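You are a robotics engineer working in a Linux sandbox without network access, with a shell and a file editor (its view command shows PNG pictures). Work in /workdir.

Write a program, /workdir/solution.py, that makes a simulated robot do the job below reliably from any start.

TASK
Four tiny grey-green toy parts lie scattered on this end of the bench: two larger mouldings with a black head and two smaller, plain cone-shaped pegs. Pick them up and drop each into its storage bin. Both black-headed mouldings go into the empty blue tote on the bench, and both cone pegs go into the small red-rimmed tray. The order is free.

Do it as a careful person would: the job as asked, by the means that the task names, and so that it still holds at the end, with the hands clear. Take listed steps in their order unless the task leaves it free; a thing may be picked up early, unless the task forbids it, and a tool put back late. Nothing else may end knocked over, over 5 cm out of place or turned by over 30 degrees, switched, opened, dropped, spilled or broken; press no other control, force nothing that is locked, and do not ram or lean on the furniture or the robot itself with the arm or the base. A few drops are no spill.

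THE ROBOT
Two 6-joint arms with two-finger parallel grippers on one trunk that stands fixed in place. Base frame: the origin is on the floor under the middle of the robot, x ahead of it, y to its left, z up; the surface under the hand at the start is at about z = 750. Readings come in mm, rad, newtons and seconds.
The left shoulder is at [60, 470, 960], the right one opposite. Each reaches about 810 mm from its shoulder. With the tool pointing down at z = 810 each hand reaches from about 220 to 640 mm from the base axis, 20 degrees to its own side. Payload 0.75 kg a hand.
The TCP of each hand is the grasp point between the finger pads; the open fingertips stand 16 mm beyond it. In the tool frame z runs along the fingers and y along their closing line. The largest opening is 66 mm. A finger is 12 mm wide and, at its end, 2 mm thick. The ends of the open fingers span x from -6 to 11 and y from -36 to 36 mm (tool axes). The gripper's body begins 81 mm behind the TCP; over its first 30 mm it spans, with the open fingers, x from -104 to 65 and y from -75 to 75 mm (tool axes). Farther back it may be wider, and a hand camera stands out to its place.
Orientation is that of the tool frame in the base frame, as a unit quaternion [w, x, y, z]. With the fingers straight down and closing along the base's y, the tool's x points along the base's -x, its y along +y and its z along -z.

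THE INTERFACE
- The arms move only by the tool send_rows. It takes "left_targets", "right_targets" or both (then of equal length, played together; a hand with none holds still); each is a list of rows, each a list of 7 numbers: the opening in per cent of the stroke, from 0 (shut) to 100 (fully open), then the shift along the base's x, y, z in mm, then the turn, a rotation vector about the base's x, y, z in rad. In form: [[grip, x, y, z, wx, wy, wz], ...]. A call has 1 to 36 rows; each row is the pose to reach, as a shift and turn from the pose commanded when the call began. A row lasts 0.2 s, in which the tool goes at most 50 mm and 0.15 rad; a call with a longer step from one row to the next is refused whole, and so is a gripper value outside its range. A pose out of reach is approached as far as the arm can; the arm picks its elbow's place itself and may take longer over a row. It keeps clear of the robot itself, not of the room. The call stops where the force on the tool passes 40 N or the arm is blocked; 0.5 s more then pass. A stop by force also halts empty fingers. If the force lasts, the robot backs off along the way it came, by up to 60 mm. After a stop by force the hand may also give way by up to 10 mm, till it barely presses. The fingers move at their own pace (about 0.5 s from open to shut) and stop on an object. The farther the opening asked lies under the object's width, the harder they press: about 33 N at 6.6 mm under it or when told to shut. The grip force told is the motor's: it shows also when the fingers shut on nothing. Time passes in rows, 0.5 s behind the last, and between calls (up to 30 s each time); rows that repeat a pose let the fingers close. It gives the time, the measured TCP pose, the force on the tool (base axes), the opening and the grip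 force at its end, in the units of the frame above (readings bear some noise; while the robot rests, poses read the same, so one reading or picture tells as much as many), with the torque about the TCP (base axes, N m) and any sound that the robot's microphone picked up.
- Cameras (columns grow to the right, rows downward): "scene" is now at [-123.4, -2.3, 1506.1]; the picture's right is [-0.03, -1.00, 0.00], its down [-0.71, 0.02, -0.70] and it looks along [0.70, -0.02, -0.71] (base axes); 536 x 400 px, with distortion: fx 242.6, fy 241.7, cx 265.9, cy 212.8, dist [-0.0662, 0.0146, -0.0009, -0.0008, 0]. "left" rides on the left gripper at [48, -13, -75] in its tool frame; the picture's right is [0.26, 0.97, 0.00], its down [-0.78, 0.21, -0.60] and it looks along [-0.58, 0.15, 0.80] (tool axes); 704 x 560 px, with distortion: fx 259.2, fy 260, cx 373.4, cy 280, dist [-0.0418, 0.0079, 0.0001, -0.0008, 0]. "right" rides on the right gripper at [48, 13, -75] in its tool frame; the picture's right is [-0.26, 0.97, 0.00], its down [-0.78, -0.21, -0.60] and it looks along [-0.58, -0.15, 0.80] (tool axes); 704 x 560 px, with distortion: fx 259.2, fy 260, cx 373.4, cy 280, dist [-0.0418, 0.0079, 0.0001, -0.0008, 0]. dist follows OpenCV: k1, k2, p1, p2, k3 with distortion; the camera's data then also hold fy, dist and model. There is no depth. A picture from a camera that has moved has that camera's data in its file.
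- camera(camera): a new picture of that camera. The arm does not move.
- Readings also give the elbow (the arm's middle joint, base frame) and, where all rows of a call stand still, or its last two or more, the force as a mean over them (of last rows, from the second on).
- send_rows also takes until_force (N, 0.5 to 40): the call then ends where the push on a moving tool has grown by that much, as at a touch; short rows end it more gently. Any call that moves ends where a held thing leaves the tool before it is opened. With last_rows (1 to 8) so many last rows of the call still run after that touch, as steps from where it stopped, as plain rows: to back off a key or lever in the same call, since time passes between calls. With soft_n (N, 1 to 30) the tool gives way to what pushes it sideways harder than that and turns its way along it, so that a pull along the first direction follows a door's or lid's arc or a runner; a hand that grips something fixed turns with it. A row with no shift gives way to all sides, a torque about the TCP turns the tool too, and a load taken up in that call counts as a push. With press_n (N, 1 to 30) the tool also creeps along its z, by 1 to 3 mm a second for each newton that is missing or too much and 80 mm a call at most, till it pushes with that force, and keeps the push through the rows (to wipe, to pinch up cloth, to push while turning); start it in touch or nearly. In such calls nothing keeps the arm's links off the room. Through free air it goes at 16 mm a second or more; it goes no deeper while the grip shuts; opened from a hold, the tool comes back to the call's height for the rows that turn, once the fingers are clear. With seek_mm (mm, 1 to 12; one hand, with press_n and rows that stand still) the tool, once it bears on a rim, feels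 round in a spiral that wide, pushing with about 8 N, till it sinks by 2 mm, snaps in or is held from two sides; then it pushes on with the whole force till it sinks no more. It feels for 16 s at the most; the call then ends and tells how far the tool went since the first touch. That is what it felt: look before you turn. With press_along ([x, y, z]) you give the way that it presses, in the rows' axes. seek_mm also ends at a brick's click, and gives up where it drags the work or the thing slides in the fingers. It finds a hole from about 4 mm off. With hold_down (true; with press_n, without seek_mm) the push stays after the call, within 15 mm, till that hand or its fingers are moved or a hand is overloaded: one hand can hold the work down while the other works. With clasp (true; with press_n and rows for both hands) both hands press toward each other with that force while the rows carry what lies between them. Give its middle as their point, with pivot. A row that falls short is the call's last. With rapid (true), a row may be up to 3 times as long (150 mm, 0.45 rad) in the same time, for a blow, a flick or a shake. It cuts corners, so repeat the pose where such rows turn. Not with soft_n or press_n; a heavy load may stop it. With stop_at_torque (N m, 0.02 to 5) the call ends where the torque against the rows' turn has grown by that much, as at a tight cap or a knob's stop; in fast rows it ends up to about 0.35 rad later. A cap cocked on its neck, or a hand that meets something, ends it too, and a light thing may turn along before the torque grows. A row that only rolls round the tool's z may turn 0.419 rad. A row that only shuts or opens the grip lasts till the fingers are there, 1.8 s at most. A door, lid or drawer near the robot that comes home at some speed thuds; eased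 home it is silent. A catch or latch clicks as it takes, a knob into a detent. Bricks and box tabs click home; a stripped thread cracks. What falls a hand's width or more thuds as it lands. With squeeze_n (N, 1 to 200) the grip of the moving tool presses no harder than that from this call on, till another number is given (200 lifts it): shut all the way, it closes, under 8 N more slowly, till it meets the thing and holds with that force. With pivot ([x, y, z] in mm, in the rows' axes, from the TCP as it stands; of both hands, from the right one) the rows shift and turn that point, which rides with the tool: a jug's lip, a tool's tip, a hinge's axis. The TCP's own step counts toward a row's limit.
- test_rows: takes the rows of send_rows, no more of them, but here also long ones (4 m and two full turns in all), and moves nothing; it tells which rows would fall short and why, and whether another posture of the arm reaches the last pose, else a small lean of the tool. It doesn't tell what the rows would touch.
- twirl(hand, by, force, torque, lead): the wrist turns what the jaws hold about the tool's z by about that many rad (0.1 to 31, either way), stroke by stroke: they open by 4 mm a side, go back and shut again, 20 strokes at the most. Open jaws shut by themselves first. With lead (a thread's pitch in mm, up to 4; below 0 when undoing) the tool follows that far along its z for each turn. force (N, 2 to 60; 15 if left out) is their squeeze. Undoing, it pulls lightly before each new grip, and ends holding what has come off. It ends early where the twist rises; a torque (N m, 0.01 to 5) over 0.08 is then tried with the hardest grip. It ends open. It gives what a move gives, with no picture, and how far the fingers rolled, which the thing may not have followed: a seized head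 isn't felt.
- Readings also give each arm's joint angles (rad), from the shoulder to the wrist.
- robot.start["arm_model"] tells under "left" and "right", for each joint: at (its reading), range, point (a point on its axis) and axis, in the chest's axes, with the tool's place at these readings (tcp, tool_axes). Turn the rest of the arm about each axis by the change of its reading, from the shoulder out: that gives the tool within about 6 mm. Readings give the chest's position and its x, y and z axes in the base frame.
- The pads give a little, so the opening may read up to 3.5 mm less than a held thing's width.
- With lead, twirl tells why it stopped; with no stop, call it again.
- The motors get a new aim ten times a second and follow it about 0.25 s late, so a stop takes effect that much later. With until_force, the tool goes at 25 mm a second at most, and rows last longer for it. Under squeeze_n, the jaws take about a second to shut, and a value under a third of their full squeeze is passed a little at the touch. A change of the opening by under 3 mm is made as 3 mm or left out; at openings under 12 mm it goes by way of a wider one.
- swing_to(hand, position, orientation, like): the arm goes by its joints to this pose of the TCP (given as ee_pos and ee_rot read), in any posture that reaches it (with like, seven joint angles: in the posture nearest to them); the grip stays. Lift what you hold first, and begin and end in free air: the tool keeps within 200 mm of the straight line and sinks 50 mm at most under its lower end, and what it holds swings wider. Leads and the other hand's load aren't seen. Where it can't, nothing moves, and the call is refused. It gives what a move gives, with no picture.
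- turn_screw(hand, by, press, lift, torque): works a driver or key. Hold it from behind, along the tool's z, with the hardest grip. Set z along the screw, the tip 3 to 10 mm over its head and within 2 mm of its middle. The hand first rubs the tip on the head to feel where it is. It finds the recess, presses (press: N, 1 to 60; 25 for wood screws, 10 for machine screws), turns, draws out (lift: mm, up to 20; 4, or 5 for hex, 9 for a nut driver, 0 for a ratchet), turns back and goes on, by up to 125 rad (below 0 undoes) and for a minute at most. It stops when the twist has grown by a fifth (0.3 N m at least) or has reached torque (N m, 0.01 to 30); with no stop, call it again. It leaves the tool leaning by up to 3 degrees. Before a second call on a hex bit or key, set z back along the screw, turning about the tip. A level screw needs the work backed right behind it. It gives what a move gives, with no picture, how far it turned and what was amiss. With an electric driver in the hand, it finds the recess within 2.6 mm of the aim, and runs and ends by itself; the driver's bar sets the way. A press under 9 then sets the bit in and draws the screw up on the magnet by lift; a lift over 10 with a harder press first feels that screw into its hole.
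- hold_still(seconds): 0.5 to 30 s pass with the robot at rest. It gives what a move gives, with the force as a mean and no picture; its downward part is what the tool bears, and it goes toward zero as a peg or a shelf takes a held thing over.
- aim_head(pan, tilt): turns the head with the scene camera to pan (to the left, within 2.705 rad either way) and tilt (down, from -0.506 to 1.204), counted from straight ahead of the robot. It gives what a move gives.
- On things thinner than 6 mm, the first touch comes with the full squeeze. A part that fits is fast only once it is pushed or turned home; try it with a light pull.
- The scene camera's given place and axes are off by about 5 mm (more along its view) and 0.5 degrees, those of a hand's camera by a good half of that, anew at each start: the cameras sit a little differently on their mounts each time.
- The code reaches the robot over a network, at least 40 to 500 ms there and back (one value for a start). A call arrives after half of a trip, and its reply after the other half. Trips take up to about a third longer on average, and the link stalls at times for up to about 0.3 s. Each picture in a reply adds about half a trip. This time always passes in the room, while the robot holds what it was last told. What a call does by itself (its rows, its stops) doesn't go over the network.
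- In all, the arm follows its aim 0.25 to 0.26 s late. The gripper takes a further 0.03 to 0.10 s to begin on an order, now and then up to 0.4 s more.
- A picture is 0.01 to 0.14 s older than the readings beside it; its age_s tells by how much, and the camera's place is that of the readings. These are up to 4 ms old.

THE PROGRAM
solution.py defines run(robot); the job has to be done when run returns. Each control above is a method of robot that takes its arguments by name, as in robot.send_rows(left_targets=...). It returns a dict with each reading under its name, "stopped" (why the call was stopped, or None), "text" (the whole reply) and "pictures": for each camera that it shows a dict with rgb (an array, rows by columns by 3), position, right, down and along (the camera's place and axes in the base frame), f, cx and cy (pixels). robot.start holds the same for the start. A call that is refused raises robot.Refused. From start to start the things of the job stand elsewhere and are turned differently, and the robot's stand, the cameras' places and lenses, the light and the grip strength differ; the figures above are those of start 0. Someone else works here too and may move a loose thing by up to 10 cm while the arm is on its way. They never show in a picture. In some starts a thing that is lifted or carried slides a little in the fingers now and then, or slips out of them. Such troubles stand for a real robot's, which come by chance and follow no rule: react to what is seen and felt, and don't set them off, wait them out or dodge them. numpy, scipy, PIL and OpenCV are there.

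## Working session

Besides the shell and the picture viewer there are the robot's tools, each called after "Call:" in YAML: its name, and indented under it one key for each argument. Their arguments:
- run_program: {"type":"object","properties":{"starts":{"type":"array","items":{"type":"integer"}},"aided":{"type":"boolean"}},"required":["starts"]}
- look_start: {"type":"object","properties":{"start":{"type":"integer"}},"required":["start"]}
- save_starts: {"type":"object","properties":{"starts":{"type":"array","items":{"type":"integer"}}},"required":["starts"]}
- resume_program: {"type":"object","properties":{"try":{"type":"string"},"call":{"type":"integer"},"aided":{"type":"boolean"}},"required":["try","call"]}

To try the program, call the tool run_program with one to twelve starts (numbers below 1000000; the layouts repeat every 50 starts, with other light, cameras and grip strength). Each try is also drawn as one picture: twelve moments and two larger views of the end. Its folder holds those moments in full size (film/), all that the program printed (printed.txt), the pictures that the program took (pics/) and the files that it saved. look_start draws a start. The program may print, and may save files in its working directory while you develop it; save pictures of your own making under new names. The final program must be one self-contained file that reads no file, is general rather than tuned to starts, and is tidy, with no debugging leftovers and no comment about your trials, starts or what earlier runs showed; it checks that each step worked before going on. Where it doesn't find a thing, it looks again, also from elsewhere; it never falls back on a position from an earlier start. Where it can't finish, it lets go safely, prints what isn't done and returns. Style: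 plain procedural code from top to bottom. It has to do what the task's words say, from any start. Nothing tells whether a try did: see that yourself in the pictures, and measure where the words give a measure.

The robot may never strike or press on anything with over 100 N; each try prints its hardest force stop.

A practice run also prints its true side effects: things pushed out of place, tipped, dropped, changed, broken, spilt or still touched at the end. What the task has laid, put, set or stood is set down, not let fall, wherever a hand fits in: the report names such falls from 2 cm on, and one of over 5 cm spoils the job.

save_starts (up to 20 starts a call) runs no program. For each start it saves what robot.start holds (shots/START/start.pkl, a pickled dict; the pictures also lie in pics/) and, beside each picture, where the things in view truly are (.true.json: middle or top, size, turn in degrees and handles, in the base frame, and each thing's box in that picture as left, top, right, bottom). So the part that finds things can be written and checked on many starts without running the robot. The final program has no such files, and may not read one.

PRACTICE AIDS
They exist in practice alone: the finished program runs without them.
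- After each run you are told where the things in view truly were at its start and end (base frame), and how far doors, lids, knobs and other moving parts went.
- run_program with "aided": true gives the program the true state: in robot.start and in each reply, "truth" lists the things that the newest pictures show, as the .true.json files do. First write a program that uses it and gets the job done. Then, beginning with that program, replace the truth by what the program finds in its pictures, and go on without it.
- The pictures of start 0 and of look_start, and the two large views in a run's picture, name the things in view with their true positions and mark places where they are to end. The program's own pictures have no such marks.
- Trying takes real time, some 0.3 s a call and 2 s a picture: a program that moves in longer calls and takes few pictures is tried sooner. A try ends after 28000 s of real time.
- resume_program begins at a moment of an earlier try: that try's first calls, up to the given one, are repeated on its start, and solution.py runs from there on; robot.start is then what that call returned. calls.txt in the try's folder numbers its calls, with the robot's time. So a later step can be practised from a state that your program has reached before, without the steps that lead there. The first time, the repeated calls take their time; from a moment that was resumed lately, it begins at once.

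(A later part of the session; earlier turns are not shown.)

Call:
run_program:
  starts: [82,135,67,66,129,76,70,72,107,56,137,54]
  aided: true

```text
start 82: the program ran to its end; ended at 1668 s after 1326 calls; force stops 1, the hardest at 40 N; side effects: none; picture: runs/030_start82/film.png
truly, at the start (base frame, mm): black-headed moulding middle [286.0, 34.0, 757.0], turned 21.0 degrees; empty blue tote middle [526.0, -79.0, 786.0], turned -90.0 degrees; black-headed moulding middle [295.0, -61.0, 757.0], turned -91.0 degrees; cone peg middle [323.0, 180.0, 755.0], turned -90.0 degrees; small red tray middle [501.0, 212.0, 763.0], turned -90.0 degrees; cone peg middle [308.0, 254.0, 755.0], turned -20.0 degrees; red stop button of the right fume booth middle [458.0, 548.0, 985.0], slid to -0.0 (shut 0.0, open 4.0); green start button of the right fume booth middle [458.0, 554.0, 898.0], slid to -0.0 (shut 0.0, open 4.0); fan speed knob of the right fume booth middle [455.0, 548.0, 820.0], turned to 0.0 degrees (shut 0.0, open 120.0)
truly, at the end (base frame, mm): empty blue tote middle [526.0, -79.0, 786.0], turned -90.0 degrees; black-headed moulding middle [295.0, -61.0, 757.0], turned -91.0 degrees; small red tray middle [501.0, 212.0, 763.0], turned -90.0 degrees; cone peg middle [282.0, 238.0, 755.0], turned 156.0 degrees; fan speed knob of the right fume booth middle [455.0, 548.0, 820.0], turned to 0.0 degrees (shut 0.0, open 120.0); red stop button of the right fume booth middle [458.0, 548.0, 985.0], slid to -0.0 (shut 0.0, open 4.0)
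truly, parts that move: red stop button of the right fume booth slides from 0 (shut) to 4 (open) mm: -0 at the start, -0 to -0 on the way, -0 at the end; green start button of the right fume booth slides from 0 (shut) to 4 (open) mm: -0 at the start, -0 to -0 on the way, -0 at the end; fan speed knob of the right fume booth turns from 0 (shut) to 120 (open) degrees: 0 at the start, 0 to 0 on the way, 0 at the end

start 135: the program ran to its end; ended at 1674 s after 1155 calls; force stops 1, the hardest at 40 N; side effects: none; picture: runs/030_start135/film.png
truly, at the start (base frame, mm): black-headed moulding middle [319.0, 43.0, 757.0], turned 20.0 degrees; empty blue tote middle [476.0, -79.0, 786.0], turned -90.0 degrees; black-headed moulding middle [295.0, -102.0, 757.0], turned 121.0 degrees; cone peg middle [273.0, 180.0, 755.0], turned -90.0 degrees; small red tray middle [451.0, 212.0, 763.0], turned -90.0 degrees; cone peg middle [258.0, 254.0, 755.0], turned -20.0 degrees; red stop button of the right fume booth middle [408.0, 548.0, 985.0], slid to -0.0 (shut 0.0, open 4.0); green start button of the right fume booth middle [408.0, 554.0, 898.0], slid to -0.0 (shut 0.0, open 4.0)
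truly, at the end (base frame, mm): empty blue tote middle [476.0, -79.0, 786.0], turned -90.0 degrees; black-headed moulding middle [295.0, -102.0, 757.0], turned 121.0 degrees; cone peg middle [289.0, 270.0, 755.0], turned -131.0 degrees; small red tray middle [451.0, 212.0, 763.0], turned -90.0 degrees; cone peg middle [207.0, 265.0, 755.0], turned 4.0 degrees; fan speed knob of the right fume booth middle [405.0, 548.0, 820.0], turned to 0.0 degrees (shut 0.0, open 120.0); green start button of the right fume booth middle [408.0, 554.0, 898.0], slid to -0.0 (shut 0.0, open 4.0)
truly, parts that move: red stop button of the right fume booth slides from 0 (shut) to 4 (open) mm: -0 at the start, -0 to -0 on the way, -0 at the end; green start button of the right fume booth slides from 0 (shut) to 4 (open) mm: -0 at the start, -0 to -0 on the way, -0 at the end; fan speed knob of the right fume booth turns from 0 (shut) to 120 (open) degrees: 0 at the start, 0 to 0 on the way, 0 at the end
restock 29 unseen 2

start 67: the program ran to its end; ended at 1682 s after 1176 calls; force stops 0; side effects: none; picture: runs/030_start67/film.png
truly, at the start (base frame, mm): black-headed moulding middle [323.0, 93.0, 757.0], turned 58.0 degrees; empty blue tote middle [526.0, -29.0, 786.0], turned -90.0 degrees; black-headed moulding middle [379.0, -1.0, 757.0], turned -9.0 degrees; cone peg middle [323.0, 230.0, 755.0], turned -90.0 degrees; small red tray middle [501.0, 262.0, 763.0], turned -90.0 degrees; cone peg middle [308.0, 304.0, 755.0], turned -20.0 degrees; red stop button of the right fume booth middle [458.0, 598.0, 985.0], slid to -0.0 (shut 0.0, open 4.0); green start button of the right fume booth middle [458.0, 604.0, 898.0], slid to -0.0 (shut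 0.0, open 4.0); fan speed knob of the right fume booth middle [455.0, 598.0, 820.0], turned to 0.0 degrees (shut 0.0, open 120.0)
truly, at the end (base frame, mm): black-headed moulding middle [323.0, 93.0, 757.0], turned 58.0 degrees; empty blue tote middle [526.0, -29.0, 786.0], turned -90.0 degrees; black-headed moulding middle [379.0, -1.0, 757.0], turned -9.0 degrees; cone peg middle [323.0, 230.0, 755.0], turned -90.0 degrees; small red tray middle [501.0, 262.0, 763.0], turned -90.0 degrees; cone peg middle [301.0, 324.0, 760.0], turned 97.0 degrees; fan speed knob of the right fume booth middle [455.0, 598.0, 820.0], turned to 0.0 degrees (shut 0.0, open 120.0); green start button of the right fume booth middle [458.0, 604.0, 898.0], slid to -0.0 (shut 0.0, open 4.0); red stop button of the right fume booth middle [458.0, 598.0, 985.0], slid to -0.0 (shut 0.0, open 4.0)
truly, parts that move: red stop button of the right fume booth slides from 0 (shut) to 4 (open) mm: -0 at the start, -0 to -0 on the way, -0 at the end; green start button of the right fume booth slides from 0 (shut) to 4 (open) mm: -0 at the start, -0 to -0 on the way, -0 at the end; fan speed knob of the right fume booth turns from 0 (shut) to 120 (open) degrees: 0 at the start, 0 to 0 on the way, 0 at the end

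start 66: the program ran to its end; ended at 1143 s after 836 calls; force stops 1, the hardest at 40 N; side effects: peg on the floor; picture: runs/030_start66/film.png
truly, at the start (base frame, mm): black-headed moulding middle [402.0, 84.0, 757.0], turned 43.0 degrees; empty blue tote middle [576.0, -79.0, 786.0], turned -90.0 degrees; black-headed moulding middle [354.0, -66.0, 757.0], turned 45.0 degrees; cone peg middle [373.0, 180.0, 755.0], turned -90.0 degrees; small red tray middle [551.0, 212.0, 763.0], turned -90.0 degrees; cone peg middle [358.0, 254.0, 755.0], turned -20.0 degrees; red stop button of the right fume booth middle [508.0, 548.0, 985.0], slid to -0.0 (shut 0.0, open 4.0); green start button of the right fume booth middle [508.0, 554.0, 898.0], slid to -0.0 (shut 0.0, open 4.0); fan speed knob of the right fume booth middle [505.0, 548.0, 820.0], turned to 0.0 degrees (shut 0.0, open 120.0)
truly, at the end (base frame, mm): empty blue tote middle [576.0, -79.0, 786.0], turned -90.0 degrees; black-headed moulding middle [354.0, -66.0, 757.0], turned 45.0 degrees; small red tray middle [551.0, 212.0, 763.0], turned -90.0 degrees; green start button of the right fume booth middle [508.0, 554.0, 898.0], slid to -0.0 (shut 0.0, open 4.0)
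truly, parts that move: red stop button of the right fume booth slides from 0 (shut) to 4 (open) mm: -0 at the start, -0 to -0 on the way, -0 at the end; green start button of the right fume booth slides from 0 (shut) to 4 (open) mm: -0 at the start, -0 to -0 on the way, -0 at the end; fan speed knob of the right fume booth turns from 0 (shut) to 120 (open) degrees: 0 at the start, 0 to 0 on the way, 0 at the end
restock 9 away 1
restock 22 away 0

start 129: the program ran to its end; ended at 1656 s after 1319 calls; force stops 0; side effects: none; picture: runs/030_start129/film.png
truly, at the start (base frame, mm): black-headed moulding middle [362.0, -94.0, 757.0], turned 139.0 degrees; empty blue tote middle [526.0, -79.0, 786.0], turned -90.0 degrees; black-headed moulding middle [266.0, -99.0, 757.0], turned -10.0 degrees; cone peg middle [323.0, 180.0, 755.0], turned -90.0 degrees; small red tray middle [501.0, 212.0, 763.0], turned -90.0 degrees; cone peg middle [308.0, 254.0, 755.0], turned -20.0 degrees; red stop button of the right fume booth middle [458.0, 548.0, 985.0], slid to -0.0 (shut 0.0, open 4.0); green start button of the right fume booth middle [458.0, 554.0, 898.0], slid to -0.0 (shut 0.0, open 4.0); fan speed knob of the right fume booth middle [455.0, 548.0, 820.0], turned to 0.0 degrees (shut 0.0, open 120.0)
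truly, at the end (base frame, mm): black-headed moulding middle [362.0, -94.0, 757.0], turned 139.0 degrees; empty blue tote middle [526.0, -79.0, 786.0], turned -90.0 degrees; black-headed moulding middle [266.0, -99.0, 757.0], turned -10.0 degrees; small red tray middle [501.0, 212.0, 763.0], turned -90.0 degrees; cone peg middle [318.0, 263.0, 755.0], turned 69.0 degrees; fan speed knob of the right fume booth middle [455.0, 548.0, 820.0], turned to 0.0 degrees (shut 0.0, open 120.0); green start button of the right fume booth middle [458.0, 554.0, 898.0], slid to -0.0 (shut 0.0, open 4.0); red stop button of the right fume booth middle [458.0, 548.0, 985.0], slid to -0.0 (shut 0.0, open 4.0)
truly, parts that move: red stop button of the right fume booth slides from 0 (shut) to 4 (open) mm: -0 at the start, -0 to -0 on the way, -0 at the end; green start button of the right fume booth slides from 0 (shut) to 4 (open) mm: -0 at the start, -0 to -0 on the way, -0 at the end; fan speed knob of the right fume booth turns from 0 (shut) to 120 (open) degrees: 0 at the start, 0 to 0 on the way, 0 at the end
restock 32 away 2

start 76: the program ran to its end; ended at 804 s after 552 calls; force stops 0; side effects: peg was dropped, not set down; peg was dropped, not set down; picture: runs/030_start76/film.png
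truly, at the start (base frame, mm): black-headed moulding middle [413.0, -69.0, 757.0], turned 119.0 degrees; empty blue tote middle [576.0, -79.0, 786.0], turned -90.0 degrees; black-headed moulding middle [327.0, -77.0, 757.0], turned 118.0 degrees; cone peg middle [373.0, 180.0, 755.0], turned -90.0 degrees; small red tray middle [551.0, 213.0, 763.0], turned -90.0 degrees; cone peg middle [358.0, 254.0, 755.0], turned -20.0 degrees; red stop button of the right fume booth middle [508.0, 548.0, 985.0], slid to -0.0 (shut 0.0, open 4.0); green start button of the right fume booth middle [508.0, 554.0, 898.0], slid to -0.0 (shut 0.0, open 4.0); fan speed knob of the right fume booth middle [505.0, 548.0, 820.0], turned to 0.0 degrees (shut 0.0, open 120.0)
truly, at the end (base frame, mm): empty blue tote middle [576.0, -79.0, 786.0], turned -90.0 degrees; black-headed moulding middle [327.0, -77.0, 757.0], turned 118.0 degrees; small red tray middle [551.0, 213.0, 763.0], turned -90.0 degrees; green start button of the right fume booth middle [508.0, 554.0, 898.0], slid to -0.0 (shut 0.0, open 4.0); fan speed knob of the right fume booth middle [505.0, 548.0, 820.0], turned to 0.0 degrees (shut 0.0, open 120.0)
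truly, parts that move: red stop button of the right fume booth slides from 0 (shut) to 4 (open) mm: -0 at the start, -0 to -0 on the way, -0 at the end; green start button of the right fume booth slides from 0 (shut) to 4 (open) mm: -0 at the start, -0 to -0 on the way, -0 at the end; fan speed knob of the right fume booth turns from 0 (shut) to 120 (open) degrees: 0 at the start, 0 to 0 on the way, 0 at the end
restock 4 away 1
restock 4 stopped in row 7 (left hand): the held thing left  1
restock 12 away 0

start 70: the program ran to its end; ended at 1677 s after 1250 calls; force stops 0; side effects: none; picture: runs/030_start70/film.png
truly, at the start (base frame, mm): black-headed moulding middle [347.0, -126.0, 757.0], turned 95.0 degrees; empty blue tote middle [476.0, -79.0, 786.0], turned -90.0 degrees; black-headed moulding middle [296.0, 16.0, 757.0], turned 113.0 degrees; cone peg middle [273.0, 180.0, 755.0], turned -90.0 degrees; small red tray middle [451.0, 212.0, 763.0], turned -90.0 degrees; cone peg middle [258.0, 254.0, 755.0], turned -20.0 degrees; red stop button of the right fume booth middle [408.0, 548.0, 985.0], slid to -0.0 (shut 0.0, open 4.0); green start button of the right fume booth middle [408.0, 554.0, 898.0], slid to -0.0 (shut 0.0, open 4.0)
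truly, at the end (base frame, mm): black-headed moulding middle [347.0, -126.0, 757.0], turned 95.0 degrees; empty blue tote middle [476.0, -79.0, 786.0], turned -90.0 degrees; black-headed moulding middle [296.0, 16.0, 757.0], turned 113.0 degrees; cone peg middle [238.0, 257.0, 755.0], turned -87.0 degrees; small red tray middle [451.0, 212.0, 763.0], turned -90.0 degrees; cone peg middle [231.0, 317.0, 755.0], turned -99.0 degrees; green start button of the right fume booth middle [408.0, 554.0, 898.0], slid to -0.0 (shut 0.0, open 4.0); red stop button of the right fume booth middle [408.0, 548.0, 985.0], slid to -0.0 (shut 0.0, open 4.0)
truly, parts that move: red stop button of the right fume booth slides from 0 (shut) to 4 (open) mm: -0 at the start, -0 to -0 on the way, -0 at the end; green start button of the right fume booth slides from 0 (shut) to 4 (open) mm: -0 at the start, -0 to -0 on the way, -0 at the end; fan speed knob of the right fume booth turns from 0 (shut) to 120 (open) degrees: 0 at the start, 0 to 0 on the way, 0 at the end
restock 8 the left hand stays 21 mm short of its aim 2

start 72: the program ran to its end; ended at 1654 s after 1220 calls; force stops 0; side effects: none; picture: runs/030_start72/film.png
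truly, at the start (base frame, mm): black-headed moulding middle [343.0, 135.0, 757.0], turned -127.0 degrees; empty blue tote middle [476.0, -29.0, 786.0], turned -90.0 degrees; black-headed moulding middle [335.0, 14.0, 757.0], turned -174.0 degrees; cone peg middle [273.0, 230.0, 755.0], turned -90.0 degrees; small red tray middle [451.0, 262.0, 763.0], turned -90.0 degrees; cone peg middle [258.0, 304.0, 755.0], turned -20.0 degrees; red stop button of the right fume booth middle [408.0, 598.0, 985.0], slid to -0.0 (shut 0.0, open 4.0); green start button of the right fume booth middle [408.0, 604.0, 898.0], slid to -0.0 (shut 0.0, open 4.0); fan speed knob of the right fume booth middle [405.0, 598.0, 820.0], turned to 0.0 degrees (shut 0.0, open 120.0); steel paint mask with 4 windows middle [375.0, 760.0, 759.0], turned -90.0 degrees
truly, at the end (base frame, mm): black-headed moulding middle [343.0, 135.0, 757.0], turned -127.0 degrees; empty blue tote middle [476.0, -29.0, 786.0], turned -90.0 degrees; black-headed moulding middle [335.0, 14.0, 757.0], turned -174.0 degrees; cone peg middle [285.0, 359.0, 755.0], turned 151.0 degrees; small red tray middle [451.0, 262.0, 763.0], turned -90.0 degrees; cone peg middle [229.0, 341.0, 755.0], turned 75.0 degrees; fan speed knob of the right fume booth middle [405.0, 598.0, 820.0], turned to 0.0 degrees (shut 0.0, open 120.0); green start button of the right fume booth middle [408.0, 604.0, 898.0], slid to -0.0 (shut 0.0, open 4.0); red stop button of the right fume booth middle [408.0, 598.0, 985.0], slid to -0.0 (shut 0.0, open 4.0); steel paint mask with 4 windows middle [375.0, 760.0, 759.0], turned -90.0 degrees
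truly, parts that move: red stop button of the right fume booth slides from 0 (shut) to 4 (open) mm: -0 at the start, -0 to -0 on the way, -0 at the end; green start button of the right fume booth slides from 0 (shut) to 4 (open) mm: -0 at the start, -0 to -0 on the way, -0 at the end; fan speed knob of the right fume booth turns from 0 (shut) to 120 (open) degrees: 0 at the start, 0 to 0 on the way, 0 at the end
restock 20 the left hand stays 24 mm short of its aim 2

start 107: the program ran to its end; ended at 1683 s after 1205 calls; force stops 0; side effects: peg on the floor; peg was dropped, not set down; picture: runs/030_start107/film.png
truly, at the start (base frame, mm): black-headed moulding middle [442.0, -90.0, 757.0], turned 97.0 degrees; empty blue tote middle [576.0, -129.0, 786.0], turned -90.0 degrees; black-headed moulding middle [386.0, -120.0, 757.0], turned -134.0 degrees; cone peg middle [373.0, 130.0, 755.0], turned -90.0 degrees; small red tray middle [551.0, 163.0, 763.0], turned -90.0 degrees; cone peg middle [358.0, 204.0, 755.0], turned -20.0 degrees; red stop button of the right fume booth middle [508.0, 498.0, 985.0], slid to -0.0 (shut 0.0, open 4.0); green start button of the right fume booth middle [508.0, 504.0, 898.0], slid to -0.0 (shut 0.0, open 4.0)
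truly, at the end (base frame, mm): black-headed moulding middle [442.0, -90.0, 757.0], turned 97.0 degrees; empty blue tote middle [576.0, -129.0, 786.0], turned -90.0 degrees; black-headed moulding middle [386.0, -120.0, 757.0], turned -134.0 degrees; cone peg middle [316.0, 241.0, 755.0], turned -63.0 degrees; small red tray middle [551.0, 163.0, 763.0], turned -90.0 degrees; green start button of the right fume booth middle [508.0, 504.0, 898.0], slid to -0.0 (shut 0.0, open 4.0); red stop button of the right fume booth middle [508.0, 498.0, 985.0], slid to -0.0 (shut 0.0, open 4.0); steel paint mask with 4 windows middle [475.0, 660.0, 759.0], turned -90.0 degrees
truly, parts that move: red stop button of the right fume booth slides from 0 (shut) to 4 (open) mm: -0 at the start, -0 to -0 on the way, -0 at the end; green start button of the right fume booth slides from 0 (shut) to 4 (open) mm: -0 at the start, -0 to -0 on the way, -0 at the end; fan speed knob of the right fume booth turns from 0 (shut) to 120 (open) degrees: 0 at the start, 0 to 0 on the way, 0 at the end
restock 26 unseen 1

start 56: the program ran to its end; ended at 1679 s after 1159 calls; force stops 1, the hardest at 40 N; side effects: none; picture: runs/030_start56/film.png
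truly, at the start (base frame, mm): black-headed moulding middle [405.0, -33.0, 757.0], turned -82.0 degrees; empty blue tote middle [576.0, -129.0, 786.0], turned -90.0 degrees; black-headed moulding middle [338.0, -157.0, 757.0], turned -42.0 degrees; cone peg middle [373.0, 130.0, 755.0], turned -90.0 degrees; small red tray middle [551.0, 163.0, 763.0], turned -90.0 degrees; cone peg middle [358.0, 204.0, 755.0], turned -20.0 degrees
truly, at the end (base frame, mm): black-headed moulding middle [405.0, -33.0, 757.0], turned -82.0 degrees; empty blue tote middle [576.0, -129.0, 786.0], turned -90.0 degrees; black-headed moulding middle [338.0, -157.0, 757.0], turned -42.0 degrees; cone peg middle [373.0, 130.0, 755.0], turned -90.0 degrees; small red tray middle [551.0, 163.0, 763.0], turned -90.0 degrees; cone peg middle [358.0, 280.0, 755.0], turned 96.0 degrees; fan speed knob of the right fume booth middle [505.0, 498.0, 820.0], turned to 0.0 degrees (shut 0.0, open 120.0); red stop button of the right fume booth middle [508.0, 498.0, 985.0], slid to -0.0 (shut 0.0, open 4.0); steel paint mask with 4 windows middle [475.0, 660.0, 759.0], turned -90.0 degrees; red plastic stool middle [280.0, 430.0, 235.0], turned -82.0 degrees
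truly, parts that move: red stop button of the right fume booth slides from 0 (shut) to 4 (open) mm: -0 at the start, -0 to -0 on the way, -0 at the end; green start button of the right fume booth slides from 0 (shut) to 4 (open) mm: -0 at the start, -0 to -0 on the way, -0 at the end; fan speed knob of the right fume booth turns from 0 (shut) to 120 (open) degrees: 0 at the start, 0 to 0 on the way, 0 at the end

start 137: the program ran to its end; ended at 1687 s after 1154 calls; force stops 0; side effects: none; picture: runs/030_start137/film.png
truly, at the start (base frame, mm): black-headed moulding middle [429.0, -147.0, 757.0], turned 72.0 degrees; empty blue tote middle [576.0, -129.0, 786.0], turned -90.0 degrees; black-headed moulding middle [389.0, -106.0, 757.0], turned 165.0 degrees; cone peg middle [373.0, 130.0, 755.0], turned -90.0 degrees; small red tray middle [551.0, 163.0, 763.0], turned -90.0 degrees; cone peg middle [358.0, 204.0, 755.0], turned -20.0 degrees; red stop button of the right fume booth middle [508.0, 498.0, 985.0], slid to -0.0 (shut 0.0, open 4.0); green start button of the right fume booth middle [508.0, 504.0, 898.0], slid to -0.0 (shut 0.0, open 4.0); fan speed knob of the right fume booth middle [505.0, 498.0, 820.0], turned to 0.0 degrees (shut 0.0, open 120.0)
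truly, at the end (base frame, mm): empty blue tote middle [576.0, -129.0, 786.0], turned -90.0 degrees; black-headed moulding middle [389.0, -106.0, 757.0], turned 165.0 degrees; cone peg middle [366.0, 201.0, 755.0], turned 45.0 degrees; small red tray middle [551.0, 163.0, 763.0], turned -90.0 degrees; cone peg middle [477.0, 265.0, 755.0], turned -179.0 degrees; fan speed knob of the right fume booth middle [505.0, 498.0, 820.0], turned to 0.0 degrees (shut 0.0, open 120.0); red stop button of the right fume booth middle [508.0, 498.0, 985.0], slid to -0.0 (shut 0.0, open 4.0)
truly, parts that move: red stop button of the right fume booth slides from 0 (shut) to 4 (open) mm: -0 at the start, -0 to -0 on the way, -0 at the end; green start button of the right fume booth slides from 0 (shut) to 4 (open) mm: -0 at the start, -0 to -0 on the way, -0 at the end; fan speed knob of the right fume booth turns from 0 (shut) to 120 (open) degrees: 0 at the start, 0 to 0 on the way, 0 at the end
restock 3 away 2
restock 3 stopped in row 11 (left hand): the held thing left 2

start 54: the program ran to its end; ended at 1685 s after 1193 calls; force stops 0; side effects: peg on the floor; picture: runs/030_start54/film.png
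truly, at the start (base frame, mm): black-headed moulding middle [334.0, -71.0, 757.0], turned 146.0 degrees; empty blue tote middle [576.0, -79.0, 786.0], turned -90.0 degrees; black-headed moulding middle [445.0, -64.0, 757.0], turned -3.0 degrees; cone peg middle [373.0, 180.0, 755.0], turned -90.0 degrees; small red tray middle [551.0, 212.0, 763.0], turned -90.0 degrees; cone peg middle [358.0, 254.0, 755.0], turned -20.0 degrees; red stop button of the right fume booth middle [508.0, 548.0, 985.0], slid to -0.0 (shut 0.0, open 4.0)
truly, at the end (base frame, mm): black-headed moulding middle [334.0, -71.0, 757.0], turned 146.0 degrees; empty blue tote middle [576.0, -79.0, 786.0], turned -90.0 degrees; cone peg middle [358.0, 284.0, 755.0], turned -148.0 degrees; small red tray middle [551.0, 212.0, 763.0], turned -90.0 degrees; fan speed knob of the right fume booth middle [505.0, 548.0, 820.0], turned to 0.0 degrees (shut 0.0, open 120.0); red stop button of the right fume booth middle [508.0, 548.0, 985.0], slid to -0.0 (shut 0.0, open 4.0); steel paint mask with 4 windows middle [475.0, 710.0, 759.0], turned -90.0 degrees
truly, parts that move: red stop button of the right fume booth slides from 0 (shut) to 4 (open) mm: -0 at the start, -0 to -0 on the way, -0 at the end; green start button of the right fume booth slides from 0 (shut) to 4 (open) mm: -0 at the start, -0 to -0 on the way, -0 at the end; fan speed knob of the right fume booth turns from 0 (shut) to 120 (open) degrees: 0 at the start, 0 to 0 on the way, 0 at the end
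restock 11 away 1
```

```bash
cd /workdir && python3 res3.py $(dirname $(ls runs/030*/res.jsonl)) | cut -c1-240; python3 res5.py $(dirname $(ls runs/030*/res.jsonl)) | grep -v '^\(w\|f\|cz\|tw\) ' | head -42
```

```text
388 {'107': 34, '129': 40, '135': 39, '137': 30, '54': 33, '56': 35, '66': 22, '67': 38, '70': 27, '72': 33, '76': 12, '82': 45}
T04 98 {'held/lost': 4, 'held/ok': 76, 'other/-': 17, 'overturned/ok': 1} spikes 1 f [1.9 3.  4.1 4.8] dur 1.9
T08 97 {'held/lost': 4, 'held/ok': 80, 'other/-': 11, 'overturned/ok': 1, 'tunnel/-': 1} spikes 0 f [1.7 3.1 4.2 5.2] dur 1.8
T12 96 {'held/lost': 5, 'held/ok': 73, 'jump/-': 1, 'other/-': 12, 'overturned/lost': 1, 'overturned/ok': 3, 'upright/-': 1} spikes 0 f [1.7 3.2 4.1 4.7] dur 1.8
T16 97 {'held/lost': 8, 'held/ok': 52, 'jump/-': 4, 'other/-': 25, 'overturned/ok': 7, 'upright/-': 1} spikes 3 f [2.1 3.3 4.3 8. ] dur 1.7
129 15 T04 other      -    rel [ 1.4 -2.3] tw   5 dip 6.0 st 0 fz -0.9 slide 1.0 w [11.5, 11.5] f 0.1 tilt [82, 82, 82] d 19 far 19 
76 7 T04 other      -    rel [-1.7  3. ] tw   4 dip 4.9 st 0 fz -2.2 slide 0.4 w [11.0, 11.0] f 0.0 tilt [82, 82, 82] d 18 far 18 
82 11 T04 held       lost rel [1.3 0.4] tw  -3 dip 5.1 st -1 fz  1.9 slide 2.1 w [12.5] f 1.0 tilt [81, 82] d 3 far 3 row 1 (left hand): the force on th
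54 10 T08 held       ok   rel [-0.2 -0.3] tw   8 dip 6.1 st 0 fz -0.5 slide 0.5 w [13.3, 13.3, 13.3] f 3.0 tilt [74, 74, 75, 107] d 2 far 725 
66 21 T08 tunnel     -    rel [ 1.5 -2.1] tw -11 dip 5.1 st 0 fz  1.6 slide 1.1 w [11.5, 11.5] f 0.1 tilt [90, 90, 90] d 5 far 5 
129 31 T12 other      -    rel [ 0.1 -0.2] tw  13 dip 6.7 st 0 fz  0.8 slide 1.1 w [11.5, 11.5] f 0.1 tilt [0, 54, 82] d 5 far 99 
66 4 T12 jump       -    rel [-0.6  1.2] tw -16 dip 5.1 st 0 fz -0.2 slide 2.4 w [10.6, 10.6] f 0.1 tilt [78, 78, 78] d 44 far 44 
107 11 T16 jump       -    rel [2.2 0.9] tw  20 dip 4.9 st 0 fz -0.2 slide 0.3 w [12.2, 12.2] f 0.1 tilt [82, 82, 82] d 54 far 54 
129 13 T16 other      -    rel [-1.5  1.4] tw -17 dip 6.0 st 0 fz -0.5 slide 0.6 w [12.1, 12.1] f 0.1 tilt [82, 82, 82] d 15 far 15 
135 21 T16 held       lost rel [2.8 0.8] tw  18 dip 5.0 st -1 fz -1.4 slide 1.5 w [11.5] f 4.1 tilt [81, 82] d 1 far 4 row 3 (left hand): the force on th
137 2 T16 jump       -    rel [-3.6 -0.3] tw -20 dip 5.3 st 0 fz -0.1 slide 1.6 w [11.6, 11.6] f 0.0 tilt [82, 82, 82] d 119 far 119 
56 33 T16 other      -    rel [ 2.4 -0.7] tw -16 dip 5.3 st -1 fz -0.8 slide 1.5 w [10.1] f 0.1 tilt [82, 82] d 3 far 3 row 1 (left hand): the force on th
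66 8 T16 held       ok   rel [-0.8  1. ] tw -13 dip 5.0 st 0 fz  0.9 slide 0.4 w [13.4, 13.4, 13.4] f 3.1 tilt [72, 74, 71, 86] d 2 far 957 
66 14 T16 held       lost rel [-0.5 -2.5] tw   3 dip 4.6 st -1 fz  1.9 slide 1.3 w [11.2] f 2.4 tilt [81, 82] d 1 far 3 row 2 (left hand): the force on th
72 20 T16 other      -    rel [-3.  -0.4] tw -16 dip 4.8 st 0 fz -0.8 slide 2.5 w [11.1, 11.1] f 0.0 tilt [82, 82, 82] d 21 far 21 
76 3 T16 jump       -    rel [0.9 2.4] tw  21 dip 7.0 st 0 fz -0.1 slide 2.7 w [9.8, 11.5] f 0.1 tilt [82, 82, 82] d 783 far 783 
76 11 T16 jump       -    rel [1.3 2.9] tw  15 dip 5.3 st 0 fz -2.9 slide 1.7 w [11.4, 11.4] f 0.0 tilt [82, 82, 82] d 773 far 773 
293
T04 77 [ 0.   2.2  5.8  8.9 21.8 27. ] >15 5 >40 0
T08 81 [ 1.   4.1  7.1 12.  14.9 66.1] >15 2 >40 1
T12 76 [ 1.9  7.1  9.8 16.1 25.5 33.1] >15 10 >40 0
T16 59 [  1.4   6.3   8.7  14.9  27.2 593.6] >15 6 >40 1
tilt 0 41 [ 8.1 12.  16.1 33.1] >15: 0.15 >40 0
tilt 70 19 [  9.2  17.3  34.8 593.6] >15: 0.26 >40 2
tilt 76 25 [ 5.8  7.1 10.6 19.3] >15: 0.08 >40 0
tilt 80 146 [ 1.4  4.1  7.7 30.7] >15: 0.02 >40 0
tilt 84 57 [ 7.3 12.1 16.7 26.9] >15: 0.12 >40 0
tilt 88 4 [3.8 5.5 5.6 5.7] >15: 0.00 >40 0
tilt 92 1 [7.1 7.1 7.1 7.1] >15: 0.00 >40 0
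h -5 11 [1.  1.2 4.1 4.5] >15: 0.00 >40 0
h 0 26 [ 1.   4.   7.6 12. ] >15: 0.00 >40 0
h 1 21 [2.2 5.  6.1 7.3] >15: 0.00 >40 0
h 2 39 [2.2 4.8 6.2 9.4] >15: 0.00 >40 0
h 3 45 [ 5.1  7.3  8.9 10.6] >15: 0.00 >40 0
h 4 94 [  6.3   9.2  13.1 593.6] >15: 0.04 >40 1
h 6 57 [ 9.4 17.5 26.6 66.1] >15: 0.33 >40 1
030_start66 8 T16 [-253.5  536.7 -758. ] 71 13.4 2.5 h 5.8 [301.0, 311.0, 760.0]
030_start54 10 T08 [  24.3  -61.5 -730. ] 75 13.3 3.0 h 7.0 [307.0, 262.0, 763.0]
030_start76 1 T12 [ 33.   -2.6 -10. ] 68 13.8 3.7 h 8.3 [365.0, 265.0, 766.0]
030_start54 18 T12 [29.9  6.9 -8. ] 82 12.9 2.6 h 7.3 [342.0, 265.0, 763.0]
030_start66 3 T16 [ 27.7   2.3 -14. ] 61 14.0 1.6 h 7.9 [371.0, 279.0, 769.0]
030_start67 0 T04 [25.5 -8.8 -9. ] 74 13.2 3.6 h 6.6 [307.0, 309.0, 764.0]
030_start56 19 T16 [24.4 11.4 -8. ] 85 13.1 2.5 h 7.7 [345.0, 234.0, 763.0]
030_start82 22 T12 [25.5 -6.5 -8. ] 86 12.9 3.4 h 6.9 [289.0, 264.0, 763.0]
030_start107 28 T04 [25.5  0.2 -9. ] 71 13.1 3.9 h 7.1 [356.0, 215.0, 764.0]
030_start76 2 T04 [22.5  6.1 -9. ] 68 13.3 3.5 h 6.6 [368.0, 297.0, 764.0]
030_start135 34 T12 [22.5  5.3 -6. ] 84 13.1 3.2 h 6.8 [275.0, 275.0, 761.0]
030_start66 1 T08 [22.7 -4.3 -8. ] 86 12.9 4.9 h 6.1 [364.0, 264.0, 763.0]
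030_start56 26 T16 [22.6 -2.7 -8. ] 84 13.1 2.1 h 7.0 [342.0, 269.0, 763.0]
030_start129 28 T16 [20.1 -1.9 -8. ] 73 13.6 3.9 h 6.4 [277.0, 235.0, 763.0]
030_start129 19 T12 [19.3  0.8 -7. ] 77 13.6 4.1 h 6.4 [273.0, 264.0, 762.0]
030_start129 17 T04 [17.7  1.9 -5. ] 84 13.0 3.4 h 4.9 [267.0, 274.0, 760.0]
030_start54 2 T12 [17.5 -0.7 -8. ] 77 13.6 4.0 h 6.8 [351.0, 273.0, 763.0]
030_start56 7 T04 [17.3  0.6 -7. ] 81 13.1 2.6 h 6.6 [361.0, 244.0, 762.0]
030_start107 25 T12 [ 16.1  -3.7 -11. ] 61 13.1 4.1 h 7.3 [315.0, 269.0, 765.0]
030_start54 32 T12 [15.5  4.9 -7. ] 81 12.9 1.9 h 6.2 [369.0, 272.0, 762.0]
030_start54 16 T16 [ 12.4  10.3 -10. ] 68 13.3 2.8 h 6.7 [363.0, 270.0, 765.0]
030_start82 18 T12 [15.9  1.7 -6. ] 85 12.9 3.4 h 5.5 [284.0, 290.0, 761.0]
030_start67 31 T12 [ 6.  14.3 -6. ] 69 13.2 4.7 h 4.3 [308.0, 304.0, 761.0]
```

```bash
cd /workdir && cat > res6.py <<'E'
from res import *
for r in R:
    r['ok']=r.get('low',{}).get('f',0)>0.8
    r['spike']='force on' in r.get('lost',''); r['tun']=r['shut']['c'][2]<752 and r['d']<40
    r['jump']=r['d']>25; r['far']=r['d']>100
    b=r['before']; A=Rotation.from_rotvec(b['rv']).as_matrix(); h=np.radians(r['heading']); sg=np.sign(A[:2,1]@[np.cos(h),np.sin(h)])
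    r['dp']=-np.degrees(np.arcsin(A[2,1]*sg)); r['tw']=abs((np.degrees(np.arctan2(A[1,1],A[0,1]))-b['yaw'])%180-90)
    r['low21']=b['w']<24
    rel=A.T@np.r_[np.subtract(r['aim'][:2],b['tip'][:2]),0]; r['ac']=rel[0]; r['al']=rel[1]*sg; r['sg']=sg
    r['bad']=r['ok'] and r['low']['tilt']<80
def line(name,X):
    if X: print('%-22s n %3d ok %.2f spike %d tun %d jump %d far %d lowtilt %.2f over %.2f'%(name,len(X),np.mean([r['ok'] for r in X]),*[sum(r[k] for r in X) for k in('spike','tun','jump','far')],np.mean([r['bad'] for r in X]),np.mean([r['o'] in('overturned','upright') for r in X])))
for lo in (False,True):
  for t0,t1 in ((0,3.5),(3.5,13.5),(13.5,40)):
    for a,b in ((-2,1.5),(1.5,2.8),(2.8,3.5),(3.5,4),(4,4.6),(4.6,5.4),(5.4,6),(6,6.6),(6.6,7.5),(7.5,12)):
        line('%s tw%g dip%g'%('21' if lo else '28',t0,a),[r for r in R if r['low21']==lo and t0<=r['tw']<t1 and a<=r['dp']<b])
    print()
X=[r for r in R if 5.4<r['dp']<7.5 and r['tw']<13.5]
for k,e in (('ac',[-9,-3,-2,-1,0,1,2,9]),('al',[-9,-2,-1,0,1,2,9]),('sg',[-2,0,2]),('tw',[0,2,4,7,10,14])):
    for a,b in zip(e,e[1:]): line('%s %g'%(k,a),[r for r in X if a<=r[k]<b])
for a,b in ((-9,-3),(-3,-1.5),(-1.5,0),(0,1),(1,9)): line('fz %g'%a,[r for r in X if a<=r['before']['fz']<b])
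E
python3 res6.py $(dirname $(ls runs/0{27,28,29,30}*/res.jsonl))
```

```text
28 tw0 dip-2           n  31 ok 0.48 spike 0 tun 0 jump 2 far 0 lowtilt 0.00 over 0.65
28 tw0 dip1.5          n  15 ok 0.80 spike 0 tun 0 jump 0 far 0 lowtilt 0.00 over 0.67
28 tw0 dip2.8          n  19 ok 0.89 spike 1 tun 1 jump 0 far 0 lowtilt 0.05 over 0.00
28 tw0 dip3.5          n 189 ok 0.81 spike 11 tun 2 jump 0 far 0 lowtilt 0.04 over 0.05
28 tw0 dip4            n 145 ok 0.86 spike 6 tun 5 jump 0 far 0 lowtilt 0.06 over 0.06
28 tw0 dip4.6          n  17 ok 0.88 spike 1 tun 0 jump 0 far 0 lowtilt 0.06 over 0.00
28 tw0 dip5.4          n  35 ok 0.77 spike 0 tun 0 jump 1 far 0 lowtilt 0.14 over 0.06
28 tw0 dip6            n  51 ok 0.80 spike 1 tun 0 jump 0 far 0 lowtilt 0.14 over 0.02
28 tw0 dip6.6          n  14 ok 0.71 spike 0 tun 0 jump 0 far 0 lowtilt 0.14 over 0.00
28 tw0 dip7.5          n  28 ok 0.25 spike 1 tun 0 jump 0 far 0 lowtilt 0.04 over 0.04

28 tw3.5 dip-2         n  18 ok 0.67 spike 0 tun 0 jump 0 far 0 lowtilt 0.00 over 0.67
28 tw3.5 dip1.5        n  75 ok 0.91 spike 0 tun 0 jump 1 far 0 lowtilt 0.20 over 0.35
28 tw3.5 dip2.8        n  13 ok 0.85 spike 1 tun 0 jump 1 far 0 lowtilt 0.00 over 0.00
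28 tw3.5 dip3.5        n  48 ok 0.98 spike 1 tun 0 jump 0 far 0 lowtilt 0.15 over 0.06
28 tw3.5 dip4          n  35 ok 0.86 spike 1 tun 0 jump 0 far 0 lowtilt 0.23 over 0.06
28 tw3.5 dip4.6        n   1 ok 1.00 spike 0 tun 0 jump 0 far 0 lowtilt 1.00 over 0.00
28 tw3.5 dip5.4        n   2 ok 1.00 spike 0 tun 0 jump 0 far 0 lowtilt 0.00 over 0.00
28 tw3.5 dip6          n   3 ok 0.67 spike 0 tun 0 jump 0 far 0 lowtilt 0.00 over 0.00
28 tw3.5 dip6.6        n   8 ok 0.75 spike 0 tun 0 jump 0 far 0 lowtilt 0.00 over 0.00
28 tw3.5 dip7.5        n   9 ok 0.11 spike 0 tun 0 jump 0 far 0 lowtilt 0.00 over 0.00

28 tw13.5 dip-2        n   1 ok 1.00 spike 0 tun 0 jump 0 far 0 lowtilt 1.00 over 0.00

21 tw0 dip4.6          n   1 ok 1.00 spike 0 tun 0 jump 0 far 0 lowtilt 0.00 over 0.00
21 tw0 dip5.4          n   7 ok 0.71 spike 1 tun 0 jump 0 far 0 lowtilt 0.00 over 0.00
21 tw0 dip6            n  55 ok 0.84 spike 0 tun 0 jump 1 far 1 lowtilt 0.25 over 0.05
21 tw0 dip6.6          n  30 ok 0.93 spike 0 tun 0 jump 1 far 1 lowtilt 0.23 over 0.10

21 tw3.5 dip4          n   3 ok 1.00 spike 0 tun 0 jump 0 far 0 lowtilt 0.67 over 0.00
21 tw3.5 dip4.6        n  65 ok 0.85 spike 1 tun 1 jump 0 far 0 lowtilt 0.20 over 0.00
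21 tw3.5 dip5.4        n 101 ok 0.88 spike 0 tun 0 jump 0 far 0 lowtilt 0.19 over 0.01
21 tw3.5 dip6          n  83 ok 0.86 spike 0 tun 0 jump 0 far 0 lowtilt 0.18 over 0.01
21 tw3.5 dip6.6        n  49 ok 0.80 spike 0 tun 0 jump 0 far 0 lowtilt 0.18 over 0.02
21 tw3.5 dip7.5        n   4 ok 0.75 spike 0 tun 0 jump 0 far 0 lowtilt 0.50 over 0.50

21 tw13.5 dip4         n   5 ok 0.20 spike 0 tun 0 jump 0 far 0 lowtilt 0.00 over 0.00
21 tw13.5 dip4.6       n  40 ok 0.62 spike 1 tun 0 jump 2 far 1 lowtilt 0.40 over 0.05
21 tw13.5 dip5.4       n  33 ok 0.70 spike 1 tun 0 jump 2 far 1 lowtilt 0.27 over 0.06
21 tw13.5 dip6         n  43 ok 0.70 spike 0 tun 0 jump 0 far 0 lowtilt 0.21 over 0.14
21 tw13.5 dip6.6       n  22 ok 0.64 spike 0 tun 0 jump 0 far 0 lowtilt 0.14 over 0.00
21 tw13.5 dip7.5       n   1 ok 0.00 spike 0 tun 0 jump 1 far 1 lowtilt 0.00 over 0.00

ac -9                  n   9 ok 0.78 spike 0 tun 0 jump 0 far 0 lowtilt 0.22 over 0.00
ac -3                  n  23 ok 0.74 spike 0 tun 0 jump 0 far 0 lowtilt 0.13 over 0.00
ac -2                  n  55 ok 0.78 spike 0 tun 0 jump 1 far 1 lowtilt 0.11 over 0.02
ac -1                  n 120 ok 0.89 spike 0 tun 0 jump 0 far 0 lowtilt 0.18 over 0.04
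ac 0                   n  90 ok 0.81 spike 2 tun 0 jump 0 far 0 lowtilt 0.21 over 0.06
ac 1                   n  93 ok 0.86 spike 0 tun 0 jump 1 far 0 lowtilt 0.24 over 0.00
ac 2                   n  48 ok 0.81 spike 0 tun 0 jump 1 far 1 lowtilt 0.08 over 0.02
al -9                  n  14 ok 0.50 spike 0 tun 0 jump 1 far 0 lowtilt 0.14 over 0.07
al -2                  n  49 ok 0.73 spike 0 tun 0 jump 0 far 0 lowtilt 0.08 over 0.00
al -1                  n 121 ok 0.87 spike 0 tun 0 jump 1 far 1 lowtilt 0.18 over 0.05
al 0                   n 144 ok 0.87 spike 0 tun 0 jump 1 far 1 lowtilt 0.17 over 0.01
al 1                   n  72 ok 0.89 spike 1 tun 0 jump 0 far 0 lowtilt 0.22 over 0.04
al 2                   n  38 ok 0.76 spike 1 tun 0 jump 0 far 0 lowtilt 0.24 over 0.00
sg -2                  n 135 ok 0.81 spike 1 tun 0 jump 2 far 1 lowtilt 0.16 over 0.02
sg 0                   n 303 ok 0.85 spike 1 tun 0 jump 1 far 1 lowtilt 0.18 over 0.03
tw 0                   n 172 ok 0.83 spike 1 tun 0 jump 3 far 2 lowtilt 0.19 over 0.05
tw 2                   n  28 ok 0.75 spike 1 tun 0 jump 0 far 0 lowtilt 0.07 over 0.00
tw 4                   n  60 ok 0.87 spike 0 tun 0 jump 0 far 0 lowtilt 0.20 over 0.02
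tw 7                   n  89 ok 0.83 spike 0 tun 0 jump 0 far 0 lowtilt 0.16 over 0.00
tw 10                  n  89 ok 0.87 spike 0 tun 0 jump 0 far 0 lowtilt 0.19 over 0.02
fz -9                  n  22 ok 0.64 spike 0 tun 0 jump 0 far 0 lowtilt 0.23 over 0.05
fz -3                  n  45 ok 0.67 spike 1 tun 0 jump 2 far 1 lowtilt 0.22 over 0.04
fz -1.5                n 140 ok 0.84 spike 0 tun 0 jump 1 far 1 lowtilt 0.19 over 0.01
fz 0                   n 136 ok 0.88 spike 0 tun 0 jump 0 far 0 lowtilt 0.18 over 0.04
fz 1                   n  95 ok 0.88 spike 1 tun 0 jump 0 far 0 lowtilt 0.13 over 0.03
```

```bash
cd /workdir && python3 - <<'E'
import re,glob
for run in sorted(glob.glob('runs/026*')):
    L=open(run+'/trace.txt').read().split('\n'); on=False; out=[]
    for l in L:
        if 'FETCH' in l:
            on='peg' in l; m=re.findall(r'[-\d.]+',l.split('peg')[-1]); 
            if on: xy=(float(m[0]),float(m[1])); out=[]
        if not on: continue
        m=re.search(r'blob \[\s*([-\d.]+)\s+([-\d.]+)\s*\] d (\d+) m [\d.]+ \d+ p ([\d.]+) (\d+)',l)
        if m and abs(float(m[1])-xy[0])<25 and abs(float(m[2])-xy[1])<25: out.append('%s:%s(%s)'%(m[3],m[5],m[4]))
        if ' grip [' in l: out.append('G'+l.split('] [')[1].split()[0])
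        if 'between' in l: print(run[9:],xy,' '.join(out),'|',l.split('between')[1]); on=False
E
```

```text
start100 (310.9, 263.1) 184:75(0.99) G-15. 152:75(0.99) 123:75(0.99) 108:75(0.99) 96:75(0.98) |  True -2.0 -1.6 z 754.6
start100 (328.8, 189.6) 185:5(0.99) G-85. 162:5(0.99) 122:5(0.99) 107:5(0.99) 95:5(0.98) |  True 0.3 0.6 z 754.7
start100 (352.5, 395.4) 182:205(0.99) G-65. 151:205(0.99) 124:205(0.99) 108:200(0.98) 95:200(0.98) |  True -0.5 1.3 z 753.4
start107 (364.0, 210.7) 180:70(0.99) G-20. 150:70(0.99) 123:70(0.99) 104:70(0.99) 92:70(0.98) |  True 0.7 0.4 z 755.5
start107 (379.7, 136.3) 182:0(0.99) G-90. 165:0(0.99) 119:0(0.99) 106:0(0.99) 93:0(0.99) |  True 0.5 0.5 z 755.8
start111 (315.4, 263.1) 188:70(0.99) G-20. 157:70(0.99) 128:70(0.98) 112:70(0.99) 101:70(0.98) |  True -1.0 0.3 z 756.4
start111 (332.7, 188.7) 192:0(0.99) G-90. 161:0(1.00) 127:0(0.99) 112:0(0.99) 102:0(0.99) |  True -0.4 0.2 z 757.2
start111 (332.5, 187.3) 190:320(0.99) G50. 158:320(0.99) 129:320(0.99) 114:320(0.99) 101:320(0.99) |  True -0.2 -0.4 z 755.7
start120 (256.0, 248.3) 183:70(0.99) G-20. 153:70(0.99) 125:70(0.99) 109:70(0.99) 96:70(0.98) |  True 0.8 -0.0 z 754.8
start120 (271.3, 174.4) 188:0(1.00) G-90. 161:0(0.99) 125:0(0.99) 110:0(0.99) 97:0(0.98) |  True 0.0 0.4 z 755.1
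start126 (358.2, 253.8) 186:70(0.99) G-20. 151:70(0.98) 121:70(0.98) 106:70(0.98) 95:70(0.98) |  True -1.5 -0.2 z 755.6
start126 (373.3, 180.0) 184:0(0.99) G-90. 160:0(0.99) 123:0(0.99) 106:0(0.99) 94:0(0.99) |  True 0.5 1.3 z 755.4
start129 (303.0, 250.3) 184:70(0.98) G-20. 153:70(0.98) 126:70(0.98) 108:70(0.98) 99:70(0.98) |  True -2.8 -0.6 z 756.3
start129 (318.2, 175.4) 185:0(0.99) G-90. 163:0(0.99) 125:0(0.99) 108:0(0.99) 98:0(0.98) |  True 1.0 -0.1 z 756.5
start135 (266.6, 251.4) 192:70(0.99) G-20. 157:70(0.99) 130:70(0.99) 115:70(0.99) 102:70(0.98) |  True -1.6 -0.6 z 754.3
start135 (282.2, 177.9) 190:0(0.99) G-90. 159:245(0.87) 159:0(0.99) 156:270(0.87) 132:140(0.73) 134:25(0.97) 131:65(0.90) 115:25(0.98) 101:25(0.98) |  True -2.0 1.6 z 752.9
start135 (248.7, 184.9) 189:10(0.89) G5. 159:5(0.89) 129:0(0.85) 112:10(0.83) 99:10(0.80) |  True -0.6 -0.9 z 751.7
start137 (356.3, 205.8) 191:70(0.98) G-20. 153:75(0.98) 124:70(0.98) 108:70(0.98) 96:70(0.97) |  True -1.2 -0.4 z 756.2
start137 (368.9, 131.0) 185:0(0.99) G-90. 162:0(0.99) 123:0(0.99) 109:0(0.99) 97:0(0.98) |  True -0.5 0.8 z 756.9
start54 (361.0, 261.7) 190:70(0.99) G-20. 160:70(0.99) 132:75(0.99) 117:70(0.98) 103:70(0.98) |  True -1.0 -0.5 z 754.8
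start54 (378.8, 188.0) 195:0(0.99) G-90. 169:0(0.99) 130:0(0.99) 115:5(0.99) 103:0(0.99) |  True 1.2 -0.2 z 755.5
start56 (353.9, 205.5) 191:70(0.99) G-20. 155:70(0.98) 124:70(0.98) 110:70(0.99) 97:70(0.98) |  True -0.6 -0.4 z 755.2
start56 (370.3, 131.5) 185:0(0.99) G-90. 168:0(0.99) 122:0(0.99) 110:0(0.99) 95:0(0.99) |  True 3.6 -1.6 z 755.2
start72 (251.4, 305.8) 190:75(0.99) G-15. 153:70(0.99) 125:70(0.99) 113:70(0.98) 99:70(0.98) |  True 0.1 0.3 z 755.2
start72 (265.6, 230.1) 187:0(1.00) G-90. 184:0(0.99) G-90. 157:0(0.99) 127:0(0.99) 109:5(0.99) 99:5(0.98) |  True 0.6 0.1 z 755.7
start82 (305.3, 250.6) 187:70(0.99) G-20. 155:70(0.98) 126:70(0.98) 111:70(0.98) 97:70(0.97) |  True -0.5 0.4 z 754.2
start82 (320.3, 176.8) 193:0(0.99) G-90. 155:0(0.99) 128:0(0.99) 111:0(0.98) 97:0(0.98) |  True -0.1 0.3 z 754.3
```

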